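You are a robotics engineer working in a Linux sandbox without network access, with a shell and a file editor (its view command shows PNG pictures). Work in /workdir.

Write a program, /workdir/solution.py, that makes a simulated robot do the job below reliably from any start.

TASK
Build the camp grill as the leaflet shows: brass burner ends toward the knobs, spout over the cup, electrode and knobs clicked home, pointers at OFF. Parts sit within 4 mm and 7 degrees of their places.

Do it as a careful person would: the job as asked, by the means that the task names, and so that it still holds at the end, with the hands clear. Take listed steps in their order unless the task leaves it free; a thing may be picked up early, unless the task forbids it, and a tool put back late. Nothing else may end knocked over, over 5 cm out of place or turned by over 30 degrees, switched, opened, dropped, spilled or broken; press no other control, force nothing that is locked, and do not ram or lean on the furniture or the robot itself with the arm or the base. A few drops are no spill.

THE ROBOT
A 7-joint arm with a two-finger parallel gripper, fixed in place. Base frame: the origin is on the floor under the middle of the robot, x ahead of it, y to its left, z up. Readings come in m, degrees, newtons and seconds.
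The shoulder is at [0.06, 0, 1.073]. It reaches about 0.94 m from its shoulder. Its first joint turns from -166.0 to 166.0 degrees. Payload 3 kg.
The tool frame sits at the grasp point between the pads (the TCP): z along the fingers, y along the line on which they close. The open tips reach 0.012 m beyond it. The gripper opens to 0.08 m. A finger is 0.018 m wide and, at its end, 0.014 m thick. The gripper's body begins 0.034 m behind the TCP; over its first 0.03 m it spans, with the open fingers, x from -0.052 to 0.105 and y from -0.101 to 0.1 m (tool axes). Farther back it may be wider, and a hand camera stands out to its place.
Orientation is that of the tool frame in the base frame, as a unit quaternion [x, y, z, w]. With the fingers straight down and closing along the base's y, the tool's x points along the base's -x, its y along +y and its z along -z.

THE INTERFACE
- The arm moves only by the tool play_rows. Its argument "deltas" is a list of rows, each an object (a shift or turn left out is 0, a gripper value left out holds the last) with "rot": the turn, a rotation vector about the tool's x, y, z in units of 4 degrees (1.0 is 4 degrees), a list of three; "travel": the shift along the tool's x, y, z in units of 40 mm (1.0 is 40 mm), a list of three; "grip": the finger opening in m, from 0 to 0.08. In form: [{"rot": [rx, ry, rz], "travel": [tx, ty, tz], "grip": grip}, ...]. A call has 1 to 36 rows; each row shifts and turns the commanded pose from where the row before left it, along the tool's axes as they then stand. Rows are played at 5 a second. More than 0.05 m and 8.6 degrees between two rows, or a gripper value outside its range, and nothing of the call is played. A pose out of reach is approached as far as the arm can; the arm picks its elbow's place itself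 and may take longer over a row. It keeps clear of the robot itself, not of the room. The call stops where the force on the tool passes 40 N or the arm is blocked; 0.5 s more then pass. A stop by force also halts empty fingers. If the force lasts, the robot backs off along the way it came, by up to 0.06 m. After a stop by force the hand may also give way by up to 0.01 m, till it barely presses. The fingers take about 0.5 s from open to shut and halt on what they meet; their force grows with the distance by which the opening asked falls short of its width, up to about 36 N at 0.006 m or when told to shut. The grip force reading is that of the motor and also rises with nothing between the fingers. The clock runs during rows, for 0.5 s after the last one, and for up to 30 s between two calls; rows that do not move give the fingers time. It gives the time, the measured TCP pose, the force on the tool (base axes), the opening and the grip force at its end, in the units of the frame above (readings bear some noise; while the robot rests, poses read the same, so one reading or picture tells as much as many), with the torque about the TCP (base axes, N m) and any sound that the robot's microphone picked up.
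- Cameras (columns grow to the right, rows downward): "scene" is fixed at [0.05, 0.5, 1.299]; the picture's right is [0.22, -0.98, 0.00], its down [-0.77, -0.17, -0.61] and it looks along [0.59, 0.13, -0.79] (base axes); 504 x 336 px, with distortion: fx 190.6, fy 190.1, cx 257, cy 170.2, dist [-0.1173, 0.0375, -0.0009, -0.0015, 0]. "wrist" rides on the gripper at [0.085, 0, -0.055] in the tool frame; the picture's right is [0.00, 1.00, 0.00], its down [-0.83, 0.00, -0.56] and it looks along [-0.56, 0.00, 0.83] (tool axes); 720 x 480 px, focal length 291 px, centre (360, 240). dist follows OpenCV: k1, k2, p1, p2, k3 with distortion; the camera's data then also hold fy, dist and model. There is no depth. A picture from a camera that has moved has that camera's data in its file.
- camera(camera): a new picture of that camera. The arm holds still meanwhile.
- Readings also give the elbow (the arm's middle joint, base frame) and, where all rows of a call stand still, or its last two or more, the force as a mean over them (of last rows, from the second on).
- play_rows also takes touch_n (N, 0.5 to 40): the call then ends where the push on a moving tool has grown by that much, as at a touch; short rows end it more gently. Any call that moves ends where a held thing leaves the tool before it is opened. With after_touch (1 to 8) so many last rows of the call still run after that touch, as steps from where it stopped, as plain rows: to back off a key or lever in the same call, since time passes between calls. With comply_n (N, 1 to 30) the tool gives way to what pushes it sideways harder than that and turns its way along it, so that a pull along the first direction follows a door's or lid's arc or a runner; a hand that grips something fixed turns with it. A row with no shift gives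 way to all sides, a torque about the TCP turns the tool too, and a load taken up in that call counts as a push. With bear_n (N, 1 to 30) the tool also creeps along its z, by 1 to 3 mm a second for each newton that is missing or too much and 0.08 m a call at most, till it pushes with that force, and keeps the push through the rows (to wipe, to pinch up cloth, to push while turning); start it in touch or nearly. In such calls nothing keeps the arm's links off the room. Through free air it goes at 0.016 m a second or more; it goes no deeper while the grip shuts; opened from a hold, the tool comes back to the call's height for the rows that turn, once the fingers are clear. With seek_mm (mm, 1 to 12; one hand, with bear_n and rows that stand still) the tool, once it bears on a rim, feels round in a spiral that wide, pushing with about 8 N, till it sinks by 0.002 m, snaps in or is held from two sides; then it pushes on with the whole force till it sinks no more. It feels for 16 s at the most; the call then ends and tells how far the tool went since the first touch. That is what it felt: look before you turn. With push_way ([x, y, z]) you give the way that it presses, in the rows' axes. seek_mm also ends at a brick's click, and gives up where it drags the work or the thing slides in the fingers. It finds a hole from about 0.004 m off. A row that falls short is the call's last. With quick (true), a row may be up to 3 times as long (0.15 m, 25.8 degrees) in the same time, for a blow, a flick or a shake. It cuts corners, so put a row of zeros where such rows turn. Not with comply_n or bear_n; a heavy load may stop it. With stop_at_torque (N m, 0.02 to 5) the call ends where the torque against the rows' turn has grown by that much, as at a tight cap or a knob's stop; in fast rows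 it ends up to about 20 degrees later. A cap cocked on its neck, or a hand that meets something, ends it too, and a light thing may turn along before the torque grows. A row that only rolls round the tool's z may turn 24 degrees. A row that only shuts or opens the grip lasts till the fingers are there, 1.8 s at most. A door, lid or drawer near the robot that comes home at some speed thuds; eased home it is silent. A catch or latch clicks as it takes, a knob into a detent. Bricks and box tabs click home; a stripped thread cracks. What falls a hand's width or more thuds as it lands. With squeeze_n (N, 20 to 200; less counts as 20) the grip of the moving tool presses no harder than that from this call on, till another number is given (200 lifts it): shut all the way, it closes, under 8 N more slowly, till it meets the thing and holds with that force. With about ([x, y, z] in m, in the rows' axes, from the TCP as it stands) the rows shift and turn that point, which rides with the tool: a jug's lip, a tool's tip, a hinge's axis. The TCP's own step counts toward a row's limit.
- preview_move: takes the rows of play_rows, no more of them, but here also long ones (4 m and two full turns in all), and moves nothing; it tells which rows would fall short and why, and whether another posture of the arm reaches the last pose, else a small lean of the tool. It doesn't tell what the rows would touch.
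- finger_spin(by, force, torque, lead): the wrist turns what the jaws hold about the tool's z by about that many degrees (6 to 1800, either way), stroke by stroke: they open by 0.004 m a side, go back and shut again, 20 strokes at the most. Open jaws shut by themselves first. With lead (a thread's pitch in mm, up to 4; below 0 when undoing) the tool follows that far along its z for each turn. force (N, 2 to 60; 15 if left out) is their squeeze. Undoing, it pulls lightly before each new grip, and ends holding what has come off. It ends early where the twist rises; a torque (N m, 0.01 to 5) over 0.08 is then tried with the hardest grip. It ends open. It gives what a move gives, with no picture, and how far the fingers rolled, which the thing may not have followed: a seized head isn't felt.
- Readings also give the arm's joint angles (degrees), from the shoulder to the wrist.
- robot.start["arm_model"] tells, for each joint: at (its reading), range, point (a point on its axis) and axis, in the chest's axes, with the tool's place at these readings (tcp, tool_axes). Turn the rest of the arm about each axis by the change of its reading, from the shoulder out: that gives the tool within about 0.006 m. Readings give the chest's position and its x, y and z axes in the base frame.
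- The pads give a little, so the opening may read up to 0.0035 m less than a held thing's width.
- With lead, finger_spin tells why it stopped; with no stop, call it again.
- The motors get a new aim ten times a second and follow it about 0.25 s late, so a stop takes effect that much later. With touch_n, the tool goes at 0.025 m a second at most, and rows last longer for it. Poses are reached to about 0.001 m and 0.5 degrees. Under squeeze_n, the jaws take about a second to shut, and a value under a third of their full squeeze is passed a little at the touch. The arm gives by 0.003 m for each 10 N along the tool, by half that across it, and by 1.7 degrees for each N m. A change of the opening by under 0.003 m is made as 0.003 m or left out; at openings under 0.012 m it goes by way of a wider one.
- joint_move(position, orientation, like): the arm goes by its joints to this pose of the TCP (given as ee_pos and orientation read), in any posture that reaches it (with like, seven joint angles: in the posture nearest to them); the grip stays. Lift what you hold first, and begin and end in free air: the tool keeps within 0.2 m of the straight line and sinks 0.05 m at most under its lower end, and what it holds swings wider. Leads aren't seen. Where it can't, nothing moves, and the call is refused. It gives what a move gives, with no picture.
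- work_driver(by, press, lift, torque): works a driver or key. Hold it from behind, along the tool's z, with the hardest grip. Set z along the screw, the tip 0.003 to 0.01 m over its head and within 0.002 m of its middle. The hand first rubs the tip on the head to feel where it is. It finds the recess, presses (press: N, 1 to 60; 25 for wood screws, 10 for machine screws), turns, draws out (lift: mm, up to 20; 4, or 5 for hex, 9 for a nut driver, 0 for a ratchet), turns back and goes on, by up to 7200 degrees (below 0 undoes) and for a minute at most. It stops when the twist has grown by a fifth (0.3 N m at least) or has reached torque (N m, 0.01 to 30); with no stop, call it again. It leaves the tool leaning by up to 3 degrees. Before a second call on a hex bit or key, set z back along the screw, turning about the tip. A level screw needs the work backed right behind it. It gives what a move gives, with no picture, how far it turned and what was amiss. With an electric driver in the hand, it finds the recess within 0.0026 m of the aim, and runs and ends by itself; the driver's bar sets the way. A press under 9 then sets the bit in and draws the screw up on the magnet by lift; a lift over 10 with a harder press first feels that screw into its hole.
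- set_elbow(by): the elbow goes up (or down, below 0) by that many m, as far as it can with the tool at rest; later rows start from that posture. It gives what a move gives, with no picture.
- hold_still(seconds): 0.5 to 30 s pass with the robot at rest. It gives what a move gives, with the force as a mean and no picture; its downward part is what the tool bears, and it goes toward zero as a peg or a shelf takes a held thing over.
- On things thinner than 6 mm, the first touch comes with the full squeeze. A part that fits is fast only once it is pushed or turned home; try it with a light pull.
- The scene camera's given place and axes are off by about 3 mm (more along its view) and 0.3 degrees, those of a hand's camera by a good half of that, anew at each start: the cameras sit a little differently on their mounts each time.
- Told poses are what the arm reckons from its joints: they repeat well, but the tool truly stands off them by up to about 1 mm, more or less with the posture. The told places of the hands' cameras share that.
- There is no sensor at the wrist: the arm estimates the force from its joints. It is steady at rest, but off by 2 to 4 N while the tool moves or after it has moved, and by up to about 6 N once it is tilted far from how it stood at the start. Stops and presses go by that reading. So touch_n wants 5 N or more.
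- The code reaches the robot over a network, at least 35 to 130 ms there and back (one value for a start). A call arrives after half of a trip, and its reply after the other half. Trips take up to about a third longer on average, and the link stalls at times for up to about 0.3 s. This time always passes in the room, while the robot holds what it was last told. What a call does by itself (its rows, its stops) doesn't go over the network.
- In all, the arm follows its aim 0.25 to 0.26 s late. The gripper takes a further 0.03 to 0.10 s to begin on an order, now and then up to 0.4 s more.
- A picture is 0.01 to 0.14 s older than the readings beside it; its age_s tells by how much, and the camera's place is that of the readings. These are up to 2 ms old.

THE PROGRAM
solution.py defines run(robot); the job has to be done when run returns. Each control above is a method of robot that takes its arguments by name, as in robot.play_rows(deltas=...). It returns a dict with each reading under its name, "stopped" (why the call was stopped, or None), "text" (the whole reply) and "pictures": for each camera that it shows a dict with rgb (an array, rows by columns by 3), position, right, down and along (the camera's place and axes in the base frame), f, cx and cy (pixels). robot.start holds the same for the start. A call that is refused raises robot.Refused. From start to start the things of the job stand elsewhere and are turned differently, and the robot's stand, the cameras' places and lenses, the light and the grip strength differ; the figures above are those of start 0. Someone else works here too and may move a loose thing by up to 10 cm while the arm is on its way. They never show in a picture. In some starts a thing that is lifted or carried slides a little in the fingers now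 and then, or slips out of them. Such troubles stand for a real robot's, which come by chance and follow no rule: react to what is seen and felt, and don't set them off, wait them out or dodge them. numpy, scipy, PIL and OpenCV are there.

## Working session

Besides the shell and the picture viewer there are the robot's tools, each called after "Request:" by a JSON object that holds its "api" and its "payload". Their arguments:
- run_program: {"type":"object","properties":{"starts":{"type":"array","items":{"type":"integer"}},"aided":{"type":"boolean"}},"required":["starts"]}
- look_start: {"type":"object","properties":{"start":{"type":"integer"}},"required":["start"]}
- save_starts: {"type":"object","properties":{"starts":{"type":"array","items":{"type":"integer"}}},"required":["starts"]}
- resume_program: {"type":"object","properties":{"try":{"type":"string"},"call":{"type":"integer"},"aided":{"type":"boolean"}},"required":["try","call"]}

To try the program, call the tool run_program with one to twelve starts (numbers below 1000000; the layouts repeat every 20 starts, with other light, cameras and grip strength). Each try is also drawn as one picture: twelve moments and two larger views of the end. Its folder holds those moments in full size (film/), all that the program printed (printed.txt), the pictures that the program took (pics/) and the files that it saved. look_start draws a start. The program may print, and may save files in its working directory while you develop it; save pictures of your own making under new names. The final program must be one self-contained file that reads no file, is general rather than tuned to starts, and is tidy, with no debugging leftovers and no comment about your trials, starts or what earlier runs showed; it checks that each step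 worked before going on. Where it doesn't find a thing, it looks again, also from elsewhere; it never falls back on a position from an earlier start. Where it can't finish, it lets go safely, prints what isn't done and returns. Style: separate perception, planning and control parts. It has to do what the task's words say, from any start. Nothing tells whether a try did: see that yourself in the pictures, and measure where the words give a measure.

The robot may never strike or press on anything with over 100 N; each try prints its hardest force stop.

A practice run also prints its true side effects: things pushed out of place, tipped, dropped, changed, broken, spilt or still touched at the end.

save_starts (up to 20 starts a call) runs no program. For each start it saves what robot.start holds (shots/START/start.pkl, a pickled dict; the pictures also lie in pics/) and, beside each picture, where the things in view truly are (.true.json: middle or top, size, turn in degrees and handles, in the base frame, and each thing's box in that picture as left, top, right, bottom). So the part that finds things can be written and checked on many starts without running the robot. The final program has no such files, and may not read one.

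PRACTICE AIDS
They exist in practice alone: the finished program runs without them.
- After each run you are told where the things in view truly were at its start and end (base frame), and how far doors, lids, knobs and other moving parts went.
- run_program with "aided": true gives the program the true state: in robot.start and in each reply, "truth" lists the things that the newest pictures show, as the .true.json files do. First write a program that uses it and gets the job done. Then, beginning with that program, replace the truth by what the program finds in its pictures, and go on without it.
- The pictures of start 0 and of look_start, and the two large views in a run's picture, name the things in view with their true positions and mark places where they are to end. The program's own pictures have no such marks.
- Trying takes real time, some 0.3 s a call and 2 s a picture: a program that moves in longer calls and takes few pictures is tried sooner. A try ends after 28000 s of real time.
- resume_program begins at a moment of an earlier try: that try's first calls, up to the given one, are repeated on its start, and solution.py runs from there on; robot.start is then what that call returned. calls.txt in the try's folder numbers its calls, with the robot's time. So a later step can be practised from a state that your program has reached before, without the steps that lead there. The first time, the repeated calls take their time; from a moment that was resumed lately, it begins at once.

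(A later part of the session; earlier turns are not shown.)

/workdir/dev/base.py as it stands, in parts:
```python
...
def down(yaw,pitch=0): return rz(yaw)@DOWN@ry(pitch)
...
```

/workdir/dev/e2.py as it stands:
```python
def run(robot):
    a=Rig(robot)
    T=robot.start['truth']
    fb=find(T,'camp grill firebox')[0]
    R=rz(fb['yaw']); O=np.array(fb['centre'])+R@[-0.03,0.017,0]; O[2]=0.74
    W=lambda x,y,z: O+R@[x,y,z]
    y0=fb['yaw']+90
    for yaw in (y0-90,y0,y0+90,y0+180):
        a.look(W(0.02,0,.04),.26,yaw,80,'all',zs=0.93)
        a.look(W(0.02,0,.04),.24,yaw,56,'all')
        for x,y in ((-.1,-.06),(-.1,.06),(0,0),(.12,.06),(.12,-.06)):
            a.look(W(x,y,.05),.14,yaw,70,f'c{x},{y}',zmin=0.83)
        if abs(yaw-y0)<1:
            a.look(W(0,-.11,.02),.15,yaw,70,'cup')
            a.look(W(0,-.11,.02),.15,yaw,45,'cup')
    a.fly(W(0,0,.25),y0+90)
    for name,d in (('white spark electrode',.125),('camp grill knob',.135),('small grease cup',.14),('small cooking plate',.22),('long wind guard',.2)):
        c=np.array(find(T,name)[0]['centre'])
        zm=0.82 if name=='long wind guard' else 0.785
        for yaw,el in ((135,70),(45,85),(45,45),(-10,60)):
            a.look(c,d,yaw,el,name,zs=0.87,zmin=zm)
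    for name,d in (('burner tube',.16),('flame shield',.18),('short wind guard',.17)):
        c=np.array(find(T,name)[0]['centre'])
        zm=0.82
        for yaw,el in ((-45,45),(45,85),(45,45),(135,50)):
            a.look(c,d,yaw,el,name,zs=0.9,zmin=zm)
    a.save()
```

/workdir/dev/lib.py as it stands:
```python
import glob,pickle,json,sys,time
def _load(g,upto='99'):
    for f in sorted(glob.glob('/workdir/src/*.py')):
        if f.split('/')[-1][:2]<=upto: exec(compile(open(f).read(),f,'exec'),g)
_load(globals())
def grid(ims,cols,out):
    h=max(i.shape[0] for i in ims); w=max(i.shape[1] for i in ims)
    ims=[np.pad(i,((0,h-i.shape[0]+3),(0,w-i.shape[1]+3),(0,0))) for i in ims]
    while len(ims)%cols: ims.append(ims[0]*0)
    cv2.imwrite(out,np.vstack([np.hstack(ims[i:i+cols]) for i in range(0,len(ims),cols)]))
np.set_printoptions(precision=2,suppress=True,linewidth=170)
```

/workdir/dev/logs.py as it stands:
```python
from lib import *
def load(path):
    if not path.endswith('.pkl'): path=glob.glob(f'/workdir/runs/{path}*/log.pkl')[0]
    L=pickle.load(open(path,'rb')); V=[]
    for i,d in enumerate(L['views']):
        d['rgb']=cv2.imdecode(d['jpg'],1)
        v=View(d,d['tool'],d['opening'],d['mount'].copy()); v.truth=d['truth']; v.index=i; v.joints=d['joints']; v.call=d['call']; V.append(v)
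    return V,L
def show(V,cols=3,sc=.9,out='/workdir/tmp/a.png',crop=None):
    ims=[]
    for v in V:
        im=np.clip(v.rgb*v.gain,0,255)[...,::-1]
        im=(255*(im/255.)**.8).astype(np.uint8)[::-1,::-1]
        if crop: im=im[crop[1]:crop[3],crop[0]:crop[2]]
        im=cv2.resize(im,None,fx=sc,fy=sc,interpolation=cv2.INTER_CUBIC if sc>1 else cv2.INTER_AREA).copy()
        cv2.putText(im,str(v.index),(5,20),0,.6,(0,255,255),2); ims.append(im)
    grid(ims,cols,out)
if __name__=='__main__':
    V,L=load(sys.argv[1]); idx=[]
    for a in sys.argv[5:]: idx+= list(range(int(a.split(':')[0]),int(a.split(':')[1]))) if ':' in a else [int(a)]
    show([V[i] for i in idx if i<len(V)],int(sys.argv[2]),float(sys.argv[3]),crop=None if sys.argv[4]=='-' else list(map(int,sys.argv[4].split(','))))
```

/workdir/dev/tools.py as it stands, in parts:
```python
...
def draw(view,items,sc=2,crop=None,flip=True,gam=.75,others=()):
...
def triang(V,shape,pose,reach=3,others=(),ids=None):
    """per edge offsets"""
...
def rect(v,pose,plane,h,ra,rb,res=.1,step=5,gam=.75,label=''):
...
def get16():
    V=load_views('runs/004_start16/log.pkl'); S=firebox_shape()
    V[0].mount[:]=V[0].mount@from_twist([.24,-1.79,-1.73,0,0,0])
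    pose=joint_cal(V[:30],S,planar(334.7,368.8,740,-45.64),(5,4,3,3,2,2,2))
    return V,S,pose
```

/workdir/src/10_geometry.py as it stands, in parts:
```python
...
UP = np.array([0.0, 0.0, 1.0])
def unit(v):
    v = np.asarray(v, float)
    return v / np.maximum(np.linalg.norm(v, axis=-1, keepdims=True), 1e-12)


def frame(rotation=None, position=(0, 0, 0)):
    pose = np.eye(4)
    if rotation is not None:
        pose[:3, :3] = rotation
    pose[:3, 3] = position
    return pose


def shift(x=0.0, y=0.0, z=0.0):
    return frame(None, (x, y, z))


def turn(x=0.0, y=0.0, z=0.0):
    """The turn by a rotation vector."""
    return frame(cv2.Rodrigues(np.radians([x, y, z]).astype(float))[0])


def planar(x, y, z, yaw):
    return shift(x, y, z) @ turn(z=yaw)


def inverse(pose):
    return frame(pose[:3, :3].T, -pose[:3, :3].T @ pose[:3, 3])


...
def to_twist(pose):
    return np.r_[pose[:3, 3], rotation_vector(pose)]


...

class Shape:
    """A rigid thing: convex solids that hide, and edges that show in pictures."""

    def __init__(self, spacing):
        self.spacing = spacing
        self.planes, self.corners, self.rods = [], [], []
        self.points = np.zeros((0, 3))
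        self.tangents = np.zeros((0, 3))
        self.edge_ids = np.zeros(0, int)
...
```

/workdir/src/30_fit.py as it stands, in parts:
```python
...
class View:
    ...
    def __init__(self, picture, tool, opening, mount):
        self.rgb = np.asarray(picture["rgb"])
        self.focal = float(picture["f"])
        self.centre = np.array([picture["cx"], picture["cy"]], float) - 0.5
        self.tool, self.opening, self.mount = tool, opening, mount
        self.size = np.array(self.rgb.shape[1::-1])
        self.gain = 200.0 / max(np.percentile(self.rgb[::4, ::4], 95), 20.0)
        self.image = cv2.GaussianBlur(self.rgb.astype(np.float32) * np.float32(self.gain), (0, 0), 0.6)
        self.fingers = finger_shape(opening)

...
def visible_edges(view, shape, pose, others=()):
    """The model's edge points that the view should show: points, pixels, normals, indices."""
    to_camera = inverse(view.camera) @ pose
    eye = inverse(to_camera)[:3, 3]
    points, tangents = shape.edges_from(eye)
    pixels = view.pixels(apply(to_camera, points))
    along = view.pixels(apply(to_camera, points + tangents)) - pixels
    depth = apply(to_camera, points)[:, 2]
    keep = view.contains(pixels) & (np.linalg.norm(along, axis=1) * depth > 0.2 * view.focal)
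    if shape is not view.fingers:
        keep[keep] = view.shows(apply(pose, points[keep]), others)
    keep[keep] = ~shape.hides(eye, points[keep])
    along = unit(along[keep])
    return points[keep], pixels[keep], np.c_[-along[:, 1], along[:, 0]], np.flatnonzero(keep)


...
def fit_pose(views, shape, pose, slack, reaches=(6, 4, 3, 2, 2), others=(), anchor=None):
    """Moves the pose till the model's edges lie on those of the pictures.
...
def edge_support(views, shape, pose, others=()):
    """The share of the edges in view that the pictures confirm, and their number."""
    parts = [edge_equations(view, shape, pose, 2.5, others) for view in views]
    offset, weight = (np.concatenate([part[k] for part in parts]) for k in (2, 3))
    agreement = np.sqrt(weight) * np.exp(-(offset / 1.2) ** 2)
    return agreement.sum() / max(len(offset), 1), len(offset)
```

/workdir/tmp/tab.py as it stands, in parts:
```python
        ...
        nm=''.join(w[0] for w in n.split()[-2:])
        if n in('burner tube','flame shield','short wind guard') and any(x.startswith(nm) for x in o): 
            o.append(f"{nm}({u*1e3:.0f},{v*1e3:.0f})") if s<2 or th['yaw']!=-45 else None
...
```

View /workdir/tmp/a.png

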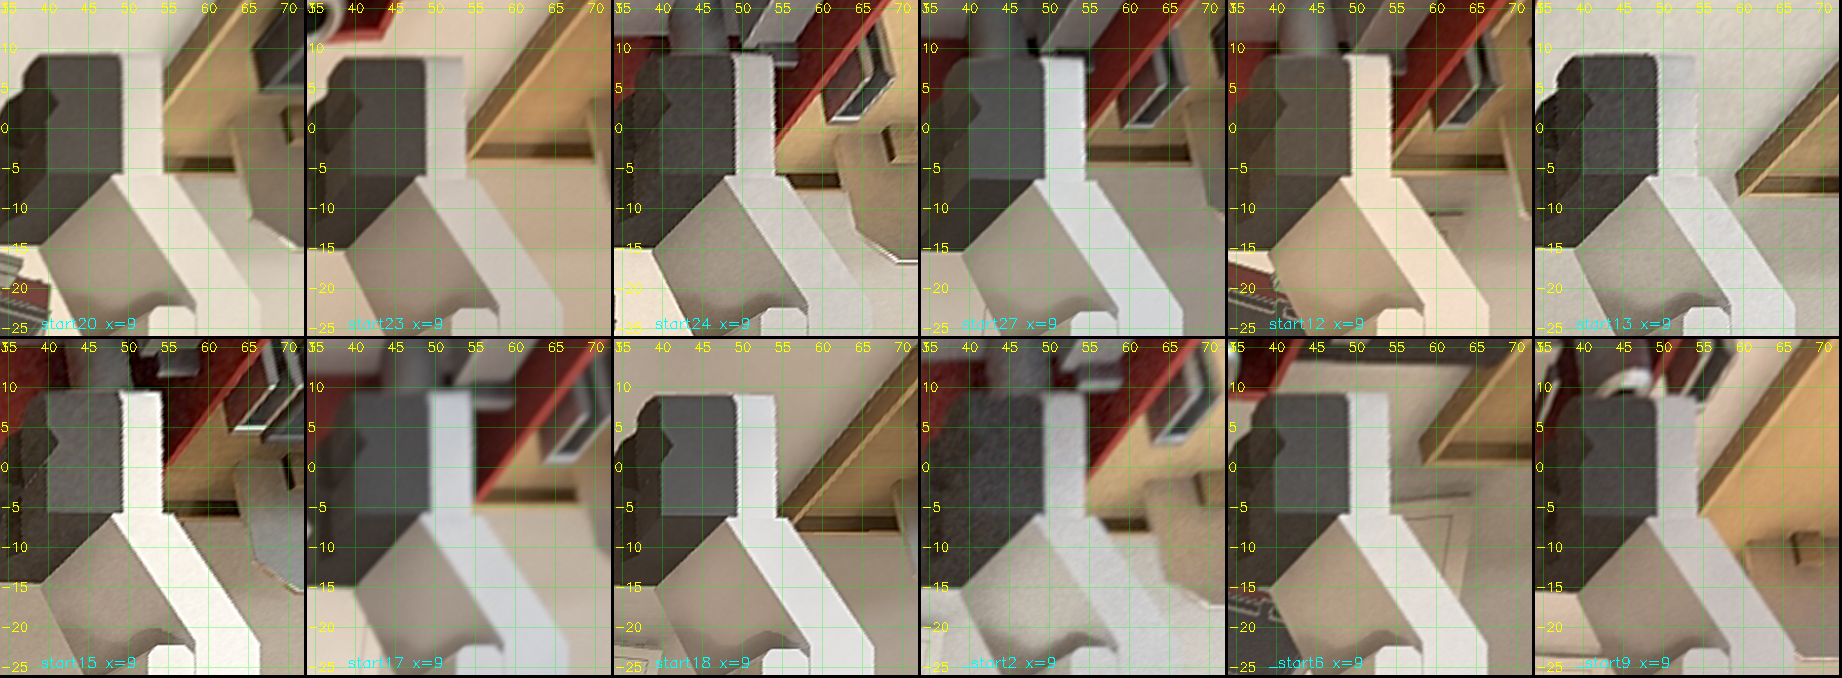

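```bash
cd /workdir; python3 - <<'E'
import re
s=open('src/10_geometry.py').read()
i=s.index('class Shape:')
s=s[:i]+'''def grid_of(*axes):
    """All combinations of the values, one in each row."""
    return np.stack(np.meshgrid(*axes, indexing="ij"), -1).reshape(-1, len(axes)).astype(float)


def ring_points(centre, axis, radius, count):
    """Points round an axis, with their tangents."""
    first = unit(np.cross(axis, np.eye(3)[np.abs(axis).argmin()]))
    second = np.cross(unit(axis), first)
    angle = (np.arange(count)[:, None] + 0.5) * 2 * np.pi / count
    return (centre + radius * (np.cos(angle) * first + np.sin(angle) * second),
            np.cos(angle) * second - np.sin(angle) * first)


class Shape:
    """A rigid thing: convex solids, the edges that show in pictures, and coloured spots."""

    def __init__(self, spacing):
        self.spacing = spacing
        self.planes, self.corners, self.rods, self.paints = [], [], [], []
        self.points = np.zeros((0, 3))
        self.tangents = np.zeros((0, 3))
        self.edge_ids = np.zeros(0, int)

    def _add_edge(self, points, tangents):
        number = self.edge_ids.max(initial=-1) + 1
        self.points = np.vstack([self.points, points])
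        self.tangents = np.vstack([self.tangents, np.broadcast_to(tangents, points.shape)])
        self.edge_ids = np.r_[self.edge_ids, np.full(len(points), number)]

    def _between(self, a, b):
        count = max(2, round(np.linalg.norm(b - a) / self.spacing))
        return a + (np.arange(count)[:, None] + 0.7) / (count + 0.4) * (b - a)

    def line(self, *corners):
        corners = np.array(corners, float)
        for a, b in zip(corners[:-1], corners[1:]):
            self._add_edge(self._between(a, b), unit(b - a))

    def loop(self, *corners):
        self.line(*corners, corners[0])

    def rectangle(self, xs, ys, z):
        self.loop((xs[0], ys[0], z), (xs[1], ys[0], z), (xs[1], ys[1], z), (xs[0], ys[1], z))

    def circle(self, centre, radius, axis=UP):
        self._add_edge(*ring_points(centre, axis, radius, max(8, 2 * round(np.pi * radius / self.spacing))))

    def solid(self, corners):
        corners = np.array(corners, float)
        self.planes.append(np.unique(ConvexHull(corners).equations.round(5), axis=0))
        self.corners.append(corners)

    def block(self, xs, ys, zs):
        self.solid(grid_of(xs, ys, zs))

    def rod(self, a, b, radius, outline=True):
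        """A cylinder from a to b; its outline depends on where it is seen from."""
        a, b = np.array(a, float), np.array(b, float)
        self.solid(np.vstack([ring_points(end, b - a, radius, 12)[0] for end in (a, b)]))
        if outline:
            self.rods.append((self._between(a, b), unit(b - a), radius))

    def paint(self, colour, xs, ys, zs):
        self.paints.append((colour, grid_of(xs, ys, zs)))

    @property
    def hull(self):
        corners = np.vstack(self.corners)
        return corners[ConvexHull(corners).vertices]

    def edges_from(self, eye):
        """Edge points and their tangents, with the rods' outlines as seen from eye."""
        points, tangents = [self.points], [self.tangents]
        for core, axis, radius in self.rods:
            across = np.cross(axis, eye - core[0])
            share = radius / max(np.linalg.norm(across), 1e-6)
            if share < 0.7:
                for side in (-1, 1):
                    normal = share * np.cross(unit(across), axis) + side * np.sqrt(1 - share ** 2) * unit(across)
                    points.append(core + radius * normal)
                    tangents.append(np.tile(axis, (len(core), 1)))
        return np.vstack(points), np.vstack(tangents)

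    def hides(self, eye, points, margin=-0.25):
        """Which points lie behind the solids, grown by margin, as seen from eye."""
        hidden = np.zeros(len(points), bool)
        rays = (points - eye).astype(np.float32)
        for planes in self.planes:
            room = (margin - planes[:, 3] - planes[:, :3] @ eye).astype(np.float32)[:, None]
            rate = planes[:, :3].astype(np.float32) @ rays.T
            rate[rate == 0] = 1e-9
            share = room / rate
            enter = np.where(rate < 0, share, 0).max(0)
            leave = np.where(rate > 0, share, 1).min(0)
            hidden |= np.maximum(enter, 0) < np.minimum(leave, 1)
        return hidden

    def skin(self, spacing):
        """Points that cover the solids' faces, at most about spacing apart."""
        points = []
        for corners in self.corners:
            for a, b, c in corners[ConvexHull(corners).simplices]:
                counts = [int(np.linalg.norm(end - a) / spacing) + 2 for end in (b, c)]
                shares = grid_of(*(np.linspace(0, 1, count) for count in counts))
                shares[shares.sum(1) > 1] /= shares[shares.sum(1) > 1].sum(1, keepdims=True)
                points.append(a + shares @ [b - a, c - a])
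        points = np.vstack(points)
        return points[np.unique(np.round(points / (0.7 * spacing)), axis=0, return_index=True)[1]]
'''
open('src/10_geometry.py','w').write(s)
E
cat > src/20_models.py <<'E'
# ----------------------------------------------------------------------------
# Models: each thing has its origin in the middle of its underside
# ----------------------------------------------------------------------------

TABLE_TOP = 740.0
TRAY_FLOOR = 4.0
SIDES = (-1, 1)
POSTS = [(95 * end, 78 * side) for end in SIDES for side in SIDES]
POST_TOP = 82
FINGER_TIP = 10.0


def finger_shape(opening, margin=0.0):
    """Both fingers in the tool frame."""
    shape = Shape(1.5)
    xs, inner = (-9 - margin, 9 + margin), opening / 2
    for side in SIDES:
        shape.block(xs, (side * (inner - margin), side * (inner + 14.3 + margin)), (-6 - margin, FINGER_TIP + margin))
        shape.solid([(x, side * (inner + y), z) for x in xs
                     for y, z in ((8 - margin, -6), (15.5 + margin, -6), (26.5 + margin, -22),
                                  (26.5 + margin, -45), (12 - 3 * margin, -45))])
    return shape


def hand_shape():
    """The gripper's body, the camera and the wrist in the tool frame."""
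    shape = Shape(4)
    shape.solid([(x * half, y, z) for x in SIDES for y in (-102, 102) for half, z in ((22, -34), (32, -60), (32, -105))])
    shape.block((-53, -20), (-15, 15), (-100, -43))
    shape.block((64, 106), (-19, 19), (-90, -39))
    shape.block((20, 100), (-19, 19), (-110, -62))
    shape.rod((0, 0, -100), (0, 0, -250), 55)
    return shape


def firebox_shape():
    """x points to the knobs, y away from the cup holder."""
    shape = Shape(4)
    shape.rectangle((-119.9, 119.9), (-89.85, 89.85), 73.9)
    shape.rectangle((-117.1, 117.1), (-87.1, 87.1), 73.9)
    shape.rectangle((-117, 117), (-87, 87), 20.3)
    shape.line((120, -89.85, 59), (190, -89.85, 59), (190, 89.85, 59), (120, 89.85, 59))
    shape.rectangle((-32, 32), (-141.5, -94.5), 44.5)
    shape.block((-120, 120), (-90, 90), (16, 20))
    shape.block((120, 190), (-90, 90), (16, 59))
    shape.block((-32, 32), (-141.5, -94.5), (25, 29))
    shape.paint("dark", (145, 185), (-20, 0, 20), (59,))
    shape.paint("red", (-118.5, 118.5), (-60, -20, 20, 60), (74,))
    shape.paint("red", (-60, -20, 20, 60), (-88.5, 88.5), (74,))
    shape.rod((0, 0, 20), (0, 0, 32), 7.4)
    shape.spacing = 2
    shape.circle((0, 0, 31.8), 7.35)
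    shape.circle((0, 0, 31.8), 3.45)
    for x, y in POSTS:
        shape.circle((x, y, 81.8), 8)
        shape.circle((x, y, 81.8), 4.4)
    shape.spacing = 4
    for x, y in POSTS:
        shape.rod((x, y, 20), (x, y, POST_TOP), 8)
    for side in SIDES:
        shape.block((-120, 120), (87 * side, 90 * side), (20, 74))
        shape.block((117 * side, 120 * side), (-90, 90), (20, 74))
        shape.block((29 * side, 32 * side), (-141.5, -94.5), (29, 44))
        shape.block((-32, 32), (-118 + 21 * side, -118 + 23.5 * side), (29, 44))
        shape.block((161.3, 168.7), (42 * side, 48 * side), (59, 74.5))
        shape.rectangle((161.8, 168.2), (42.5 * side, 47.5 * side), 74.5)
        shape.block((83.5 * side, 98 * side), (93, 102), (55, 82))
        for end in SIDES:
            shape.block((123 * end, 132 * end), (54 * side, 68.5 * side), (55, 82))
            shape.block((101.3 * end, 117 * end), (22.5 * side, 67.5 * side), (20, 52))
            shape.line((101.4 * end, 22.5 * side, 51.8), (101.4 * end, 67.5 * side, 51.8))
            shape.line((116.8 * end, 26 * side, 52), (116.8 * end, 64 * side, 52))
            for y in (45 + 20.5 * end, 45 + 22.5 * end):
                shape.block((104.5 * side, 117 * side), (y - 1, y + 1), (52, 61))
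                shape.block((104.5 * side, 117 * side), (-y - 1, -y + 1), (52, 61))
        for x in (-75, 55):
            shape.block((x - 5, x + 5), (32 * side, 58 * side), (20, 28.5))
            for end in SIDES:
                shape.line((x + 4.7 * end, 34 * side, 28.4), (x + 4.7 * end, 56 * side, 28.4))
                shape.block((x - 5, x + 5), (45 * side + 11 * end, 45 * side + 13.5 * end), (28, 39))
    return shape


def tray_shape(width, holder=False):
    """y points to the end where the wind guards stand."""
    shape = Shape(5)
    x, y = width / 2, 165
    shape.rectangle((-x, x), (-y, y), 22)
    shape.rectangle((4 - x, x - 4), (4 - y, y - 4), 22)
    shape.rectangle((4 - x, x - 4), (4 - y, y - 4), TRAY_FLOOR)
    shape.block((-x, x), (-y, y), (0, TRAY_FLOOR))
    for side in SIDES:
        shape.block((-x, x), (side * y, side * (y - 4)), (0, 22))
        shape.block((side * x, side * (x - 4)), (-y, y), (0, 22))
    shape.paint("tan", (2 - x, x - 2), (-120, -40, 40, 120), (22,))
    shape.paint("tan", (-90, -30, 30, 90), (2 - y, y - 2), (22,))
    if holder:
        shape.rod((19.5, -135, TRAY_FLOOR), (19.5, -135, 15), 7.5, outline=False)
    return shape


def leaflet_shape():
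    """The sheet leans back along y."""
    shape = Shape(6)
    corners = [(-210, -96, 3), (210, -96, 3), (210, 94, 265), (-210, 94, 265)]
    shape.loop(*corners)
    shape.solid(corners + [(x, 97, 0) for x in (-210, 210)])
    return shape


def electrode_shape():
    """The thick pin points down."""
    shape = Shape(1.5)
    shape.rod((0, 0, 0), (0, 0, 9), 2.4)
    shape.rod((0, 0, 9), (0, 0, 36), 6.5)
    shape.rod((0, 0, 36), (0, 0, 44), 1.0)
    shape.circle((0, 0, 0.2), 2.3)
    shape.circle((0, 0, 9.2), 6.2)
    shape.circle((0, 0, 36.5), 6.0)
    shape.paints.append(("white", np.vstack([ring_points((0, 0, z), UP, 6.5, 12)[0] for z in (15, 23, 31)])))
    shape.paint("white", (-3, 3), (-3, 3), (37,))
    return shape


def burner_shape():
    """The brass end points along x."""
    shape = Shape(4)
    shape.block((-99.4, 74.6), (-9.4, 9.4), (0.5, 15.5))
    shape.rectangle((-99.5, 74.6), (-9.5, 9.5), 15.5)
    shape.rectangle((-99.5, 74.6), (-9.5, 9.5), 0.5)
    shape.spacing = 2
    shape.rod((75, 0, 8), (99.7, 0, 8), 7.5)
    shape.circle((99.7, 0, 8), 7.3, (1, 0, 0))
    shape.paint("brass", (81, 87, 93), (-3, 3), (15,))
    shape.paint("steel", (-85, -45, -5, 35, 65), (0,), (16,))
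    return shape


def shield_shape():
    shape = Shape(4)
    profile = [(-20, 0), (-20, 10), (0, 19), (20, 10), (20, 0)]
    shape.solid([(x, y, z) for x in (-115.5, 115.5) for y, z in profile])
    for y, z in profile:
        shape.line((-115.5, y, z), (115.5, y, z))
    shape.spacing = 2
    for end in SIDES:
        shape.line(*[(115.5 * end, y, z) for y, z in profile[1:-1]])
    shape.paint("dark", np.linspace(-108, 108, 9), (-13, 13), (13.5,))
    return shape


def cup_shape():
    shape = Shape(2)
    shape.block((-26, 26), (-18, 18), (0, 1.5))
    for side in SIDES:
        shape.block((-25, 25), (18.6 * side, 19.6 * side), (0, 35.8))
        shape.block((26.6 * side, 27.6 * side), (-17, 17), (0, 35.8))
        for x, y in ((27.7, 19.7), (26.4, 18.4)):
            shape.line((-23, y * side, 35.8), (23, y * side, 35.8))
            shape.line((x * side, -15, 35.8), (x * side, 15, 35.8))
        shape.line((-22, 19.5 * side, 0.5), (22, 19.5 * side, 0.5))
        shape.line((27.5 * side, -14, 0.5), (27.5 * side, 14, 0.5))
    shape.paint("steel", (-18, 0, 18), (-10, 10), (34,))
    return shape


def knob_shape():
    """The orange pointer lies along -x."""
    shape = Shape(1.5)
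    shape.rod((0, 0, 0), (0, 0, 15), 16.5)
    shape.circle((0, 0, 0.8), 16.5)
    shape.circle((0, 0, 14.9), 16.5)
    shape.block((-15.6, 15.6), (-5.2, 5.2), (15, 27))
    shape.rectangle((-15.7, 15.7), (-5.3, 5.3), 27.2)
    shape.rectangle((-16, -2), (-2.2, 2.2), 28)
    shape.paint("orange", (-13, -9, -5), (0,), (28,))
    shape.paint("dark", (3, 8, 13), (0,), (28,))
    shape.paint("dark", (-7, 0, 7), (-11, 11), (15.5,))
    return shape


def plate_shape():
    """The spout points along -y; the origin is level with the ends of the four pins."""
    shape = Shape(4)
    shape.block((-117.7, 117.7), (-87.8, 87.8), (9, 12.7))
    shape.block((-12, 12), (-104, -87), (9, 12.5))
    shape.block((-117.7, 117.7), (84.4, 87.8), (12, 30))
    shape.line((-12, -88, 12.5), (-12, -104, 12.5), (12, -104, 12.5), (12, -88, 12.5))
    for side in SIDES:
        shape.block((114.4 * side, 117.7 * side), (-87.8, 87.8), (12, 30))
        shape.block((12 * side, 117.7 * side), (-87.8, -84.4), (12, 30))
        for x, y, z in ((117.7, 87.8, 30), (114.4, 84.4, 30), (114.4, 84.4, 12.7), (117.7, 87.8, 9)):
            shape.line((0, y, z), (x * side, y, z), (x * side, -y, z), (12 * side, -y, z))
    for x, y in POSTS:
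        shape.rod((x, y, 0), (x, y, 9), 3, outline=False)
    shape.paint("dark", (-100, -35, 35, 100), (-70, 0, 70), (13,))
    shape.paint("dark", (-6, 6), (-100, -95), (13,))
    return shape


def guard_shape(length):
    shape = Shape(3)
    half = length / 2
    profile = [(-half, 0), (-half, 52), (16 - half, 68), (half - 16, 68), (half, 52), (half, 0)]
    shape.solid([(x, y, z) for y in (-1.4, 1.4) for x, z in profile])
    for side in SIDES:
        shape.loop(*[(x, 1.4 * side, z) for x, z in profile])
    return shape
E
sed -i 's/self.fingers = finger_shape(opening)/self.fingers = finger_shape(opening, 1.2)/; /if shape is not view.fingers:/d; s/^        keep\[keep\] = view.shows(apply(pose, points\[keep\]), others)/    keep[keep] = view.shows(apply(pose, points[keep]), others)/' src/30_fit.py
cat > dev/data.py <<'E'
from logs import *; import tools
SH={'camp grill firebox':firebox_shape(),'burner tube':burner_shape(),'flame shield':shield_shape(),'long wind guard':guard_shape(190),'short wind guard':guard_shape(130),'small grease cup':cup_shape(),'small cooking plate':plate_shape(),'camp grill knob':knob_shape(),'white spark electrode':electrode_shape(),'camp grill leaflet':leaflet_shape(),'burner tray':tray_shape(260),'camp grill plate tray':tray_shape(270,True)}
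def tpose(t):
    n=t['name']; c=np.array(t['centre'])*1e3; z=t['foot_top_z'][0]*1e3
    p=planar(c[0],c[1],z,t['yaw'])
    if 'firebox' in n: return p@shift(-27,17.7,0)
    if 'cooking' in n: return p@shift(0,8,0)
    if 'electrode' in n and t['tilt']>45: return planar(c[0],c[1],z+6.5,t['yaw'])@turn(x=90)@shift(z=-22)
    return p
def truth_of(V):
    T={}
    for v in V:
        for t in v.truth: T[(t['name'],tuple(np.round(t['centre'],2)))]=t
    return [(t['name'],tpose(t)) for t in T.values()]
def surveys():
    C=pickle.load(open('/workdir/tmp/cal.pkl','rb'))
    for d,(m,p) in C.items():
        V,L=load('/workdir/'+d+'/log.pkl')
        for v in V: v.mount=m
        yield d[5:],V,truth_of(V)
E
cat > tmp/t1.py <<'E'
import sys; sys.path.insert(0,'dev')
from data import *
D=list(surveys())
for name in ('camp grill leaflet','burner tray','burner tube','flame shield','camp grill knob'):
    d,V,T=D[3]; S=SH[name]
    for n,p in T:
        if n==name:
            oth=[(SH[m],q) for m,q in T if q is not p]
            q=fit_pose(V,S,p,(3,3,.1,.05,.05,1),others=oth); print(name,to_twist(inverse(p)@q),edge_support(V,S,q,oth)); tools.triang(V,S,q,others=oth); break
d,V,T=D[3]
grid([tools.draw(V[i],[(SH[n],p) for n,p in T],sc=1.3) for i in (1,3,0,8)],2,'tmp/a.png')
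E
python3 tmp/t1.py
```

```text
camp grill leaflet [-1.09 -0.16  0.02 -0.    0.01 -0.04] (np.float64(0.7968689005952038), 460)
  0 line [ -0. -96.   3.] x -> [  0.   -96.21   3.25]  n=369 inl=0.91
  1 line [210.  -1. 134.] z -> [211.64   0.11 133.19]  n=21 inl=0.61
  3 line [-210.   -1.  134.] z -> [-209.68   -5.06  136.95]  n=70 inl=0.63
burner tray [-2.13 -1.5  -0.04 -0.02 -0.12  0.07] (np.float64(0.3852547265556202), 1251)
  0 line [   0. -165.   22.] x -> [   0.   -163.97   21.8 ]  n=148 inl=0.52
  1 line [130.  -0.  22.] y -> [131.03   0.    22.78]  n=93 inl=0.06
  2 line [ -0. 165.  22.] x -> [  0.   161.63  23.31]  n=61 inl=0.16
  3 line [-130.    0.   22.] y -> [-127.93   -0.     18.92]  n=196 inl=0.49
  4 line [   0. -161.   22.] x -> [  -0.   -161.84   15.3 ]  n=143 inl=0.60
  5 line [126.   0.  22.] y -> [123.85   0.    20.37]  n=93 inl=0.60
  6 line [ -0. 161.  22.] x -> [  0.   159.19  22.26]  n=56 inl=0.16
  7 line [-126.    0.   22.] y -> [-125.34    0.     13.18]  n=189 inl=0.59
  8 line [   0. -161.    4.] x -> [  -0.   -163.61    2.15]  n=100 inl=1.00
  9 line [126.   0.   4.] y -> [129.82  -0.     2.29]  n=71 inl=0.58
 10 line [ -0. 161.   4.] x -> [ -0.   164.71   2.11]  n=39 inl=0.95
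 11 line [-126.    0.    4.] y -> [-125.6    -0.      3.99]  n=62 inl=1.00
burner tube [-0.71 -1.86 -0.06  0.01 -0.02  0.4 ] (np.float64(0.54077114837536), 600)
  0 line [-12.45  -9.5   15.5 ] x -> [-12.45  -8.67  14.61]  n=154 inl=0.79
  1 line [74.6 -0.  15.5] y -> [74.47  0.   15.42]  n=5 inl=1.00
  2 line [-12.45   9.5   15.5 ] x -> [-12.45   8.42  14.93]  n=161 inl=0.84
  3 line [-99.5   0.   15.5] y -> [-98.84   0.    14.55]  n=30 inl=0.87
  4 line [-12.45  -9.5    0.5 ] x -> [-12.45  -8.41  -0.47]  n=59 inl=0.27
  6 line [-12.45   9.5    0.5 ] x -> [-12.45   7.76  -2.28]  n=122 inl=0.60
  7 line [-99.5   0.    0.5] y -> [-98.26  -0.    -1.89]  n=35 inl=0.33
  8 circ [99.7 -0.   8. ] r=7.30 -> [100.18  -0.39   8.33] r=7.15 n=13 inl=0.84
flame shield [ 0.1  -1.12 -0.15 -0.01  0.01 -0.13] (np.float64(0.8244688441999736), 871)
  1 line [  0. -20.  10.] x -> [  0.  -19.9   9.4]  n=239 inl=0.82
  2 line [ 0.  0. 19.] x -> [-0.    0.12 18.78]  n=234 inl=0.96
  3 line [ 0. 20. 10.] x -> [ 0.   20.17  8.71]  n=247 inl=0.82
  5 line [-115.5  -10.    14.5] y -> [-115.65  -10.17   14.88]  n=54 inl=0.74
  6 line [-115.5   10.    14.5] y -> [-115.57   10.05   14.62]  n=53 inl=0.73
  7 line [115.5 -10.   14.5] y -> [115.23  -9.79  14.04]  n=22 inl=0.54
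  8 line [115.5  10.   14.5] y -> [115.64   9.77  13.99]  n=22 inl=0.47
camp grill knob [-1.31  0.31  0.12 -0.    0.01  0.33] (np.float64(0.6809332377013018), 692)
  0 circ [ 0.  -0.   0.8] r=16.50 -> [-0.37 -0.19  1.08] r=16.59 n=153 inl=0.85
  1 circ [ 0.  -0.  14.9] r=16.50 -> [ 0.14 -0.8  16.27] r=16.44 n=233 inl=0.62
  2 line [ 0.  -5.3 27.2] x -> [ 0.   -5.15 27.08]  n=69 inl=0.37
  3 line [15.7  0.  27.2] y -> [16.11 -0.   26.12]  n=21 inl=0.80
  4 line [-0.   5.3 27.2] x -> [ 0.    5.41 27.99]  n=63 inl=0.57
  5 line [-15.7   0.   27.2] y -> [-14.79   0.    26.79]  n=21 inl=0.76
  6 line [-9.  -2.2 28. ] x -> [-9.   -2.73 29.71]  n=27 inl=1.00
  7 line [-2.  0. 28.] y -> [-1.46 -0.   27.75]  n=9 inl=1.00
  8 line [-9.   2.2 28. ] x -> [-9.    1.81 29.43]  n=27 inl=1.00
  9 line [-16.   0.  28.] y -> [-14.9    0.    27.12]  n=9 inl=1.00
```

View /workdir/tmp/a.png

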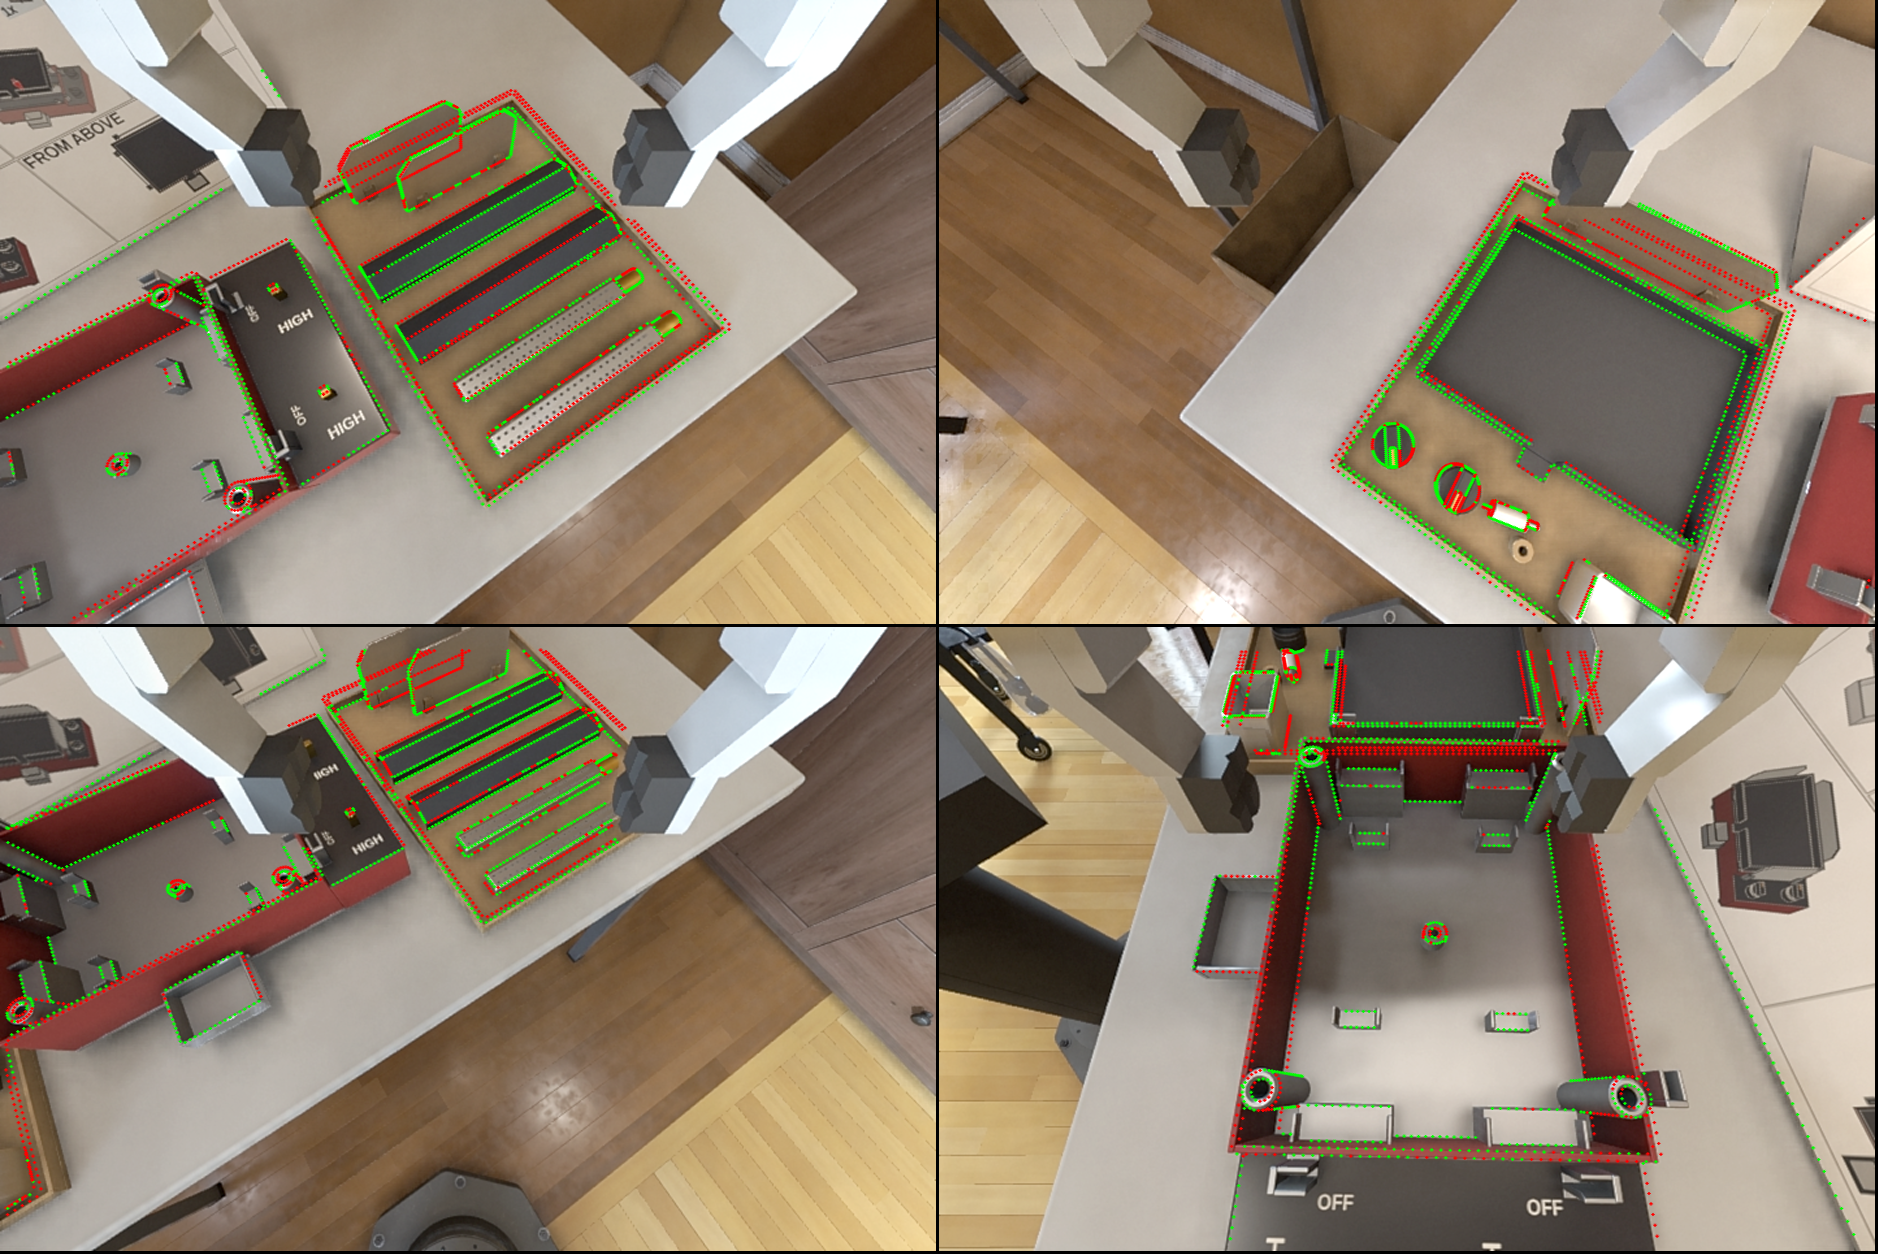

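```bash
cd /workdir; cat > tmp/t2.py <<'E'
import sys; sys.path.insert(0,'dev')
from data import *
D=list(surveys())
res={}
for h in (10,12,14,16,18):
  for th in (2,3,4):
    S=Shape(5); x,y=130,165
    S.rectangle((-x, x), (-y, y), h); S.rectangle((th - x, x - th), (th - y, y - th), h)
    sc=[]
    for d,V,T in D[:6]:
        p=[p for n,p in T if n=='burner tray'][0]; oth=[(SH[m],q) for m,q in T if q is not p and ('firebox' in m or 'guard' in m)]
        q=fit_pose(V[:2],S,p,(1,1,.1,.05,.05,.5),(3,2,2),others=oth); sc.append(edge_support(V[:2],S,q,oth)[0])
    print(h,th,np.mean(sc).round(2),end=' | ')
V,S,pose=tools.get16()
T=V[50].truth; b=[tpose(t) for t in T if t['name']=='burner tube'][0]
B=Shape(1)
for x in 62.5-7*np.arange(23):
    for y in (-4,4): B.circle((x,y,16),1.3)
q=fit_pose(V[50:54],B,b,(2,2,.1,.05,.05,1),(3,2,2,1.5)); print(to_twist(inverse(b)@q),edge_support(V[50:54],B,q))
ims=[tools.rect(V[51],q,'z',16,(-105,105),(-16,16),res=.115)]
r=[tools.rect(V[50],q,'x',-99.5,(-16,16),(-6,22),res=.08),tools.rect(V[53],q,'x',100,(-16,16),(-6,22),res=.08),tools.rect(V[52],q,'y',-10,(55,105),(-6,22),res=.08)]
ims.append(np.hstack(r)); grid(ims,1,'tmp/a.png')
E
python3 tmp/t2.py
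```

```text
10 2 0.63 | 10 3 0.71 | 10 4 0.7 | 12 2 0.66 | 12 3 0.69 | 12 4 0.7 | 14 2 0.64 | 14 3 0.82 | 14 4 0.66 | 16 2 0.49 | 16 3 0.73 | 16 4 0.72 | 18 2 0.47 | 18 3 0.51 | 18 4 0.57 | [-0.17  0.77  0.33 -0.   -0.03 -0.2 ] (np.float64(0.8486217700657555), 1472)
```

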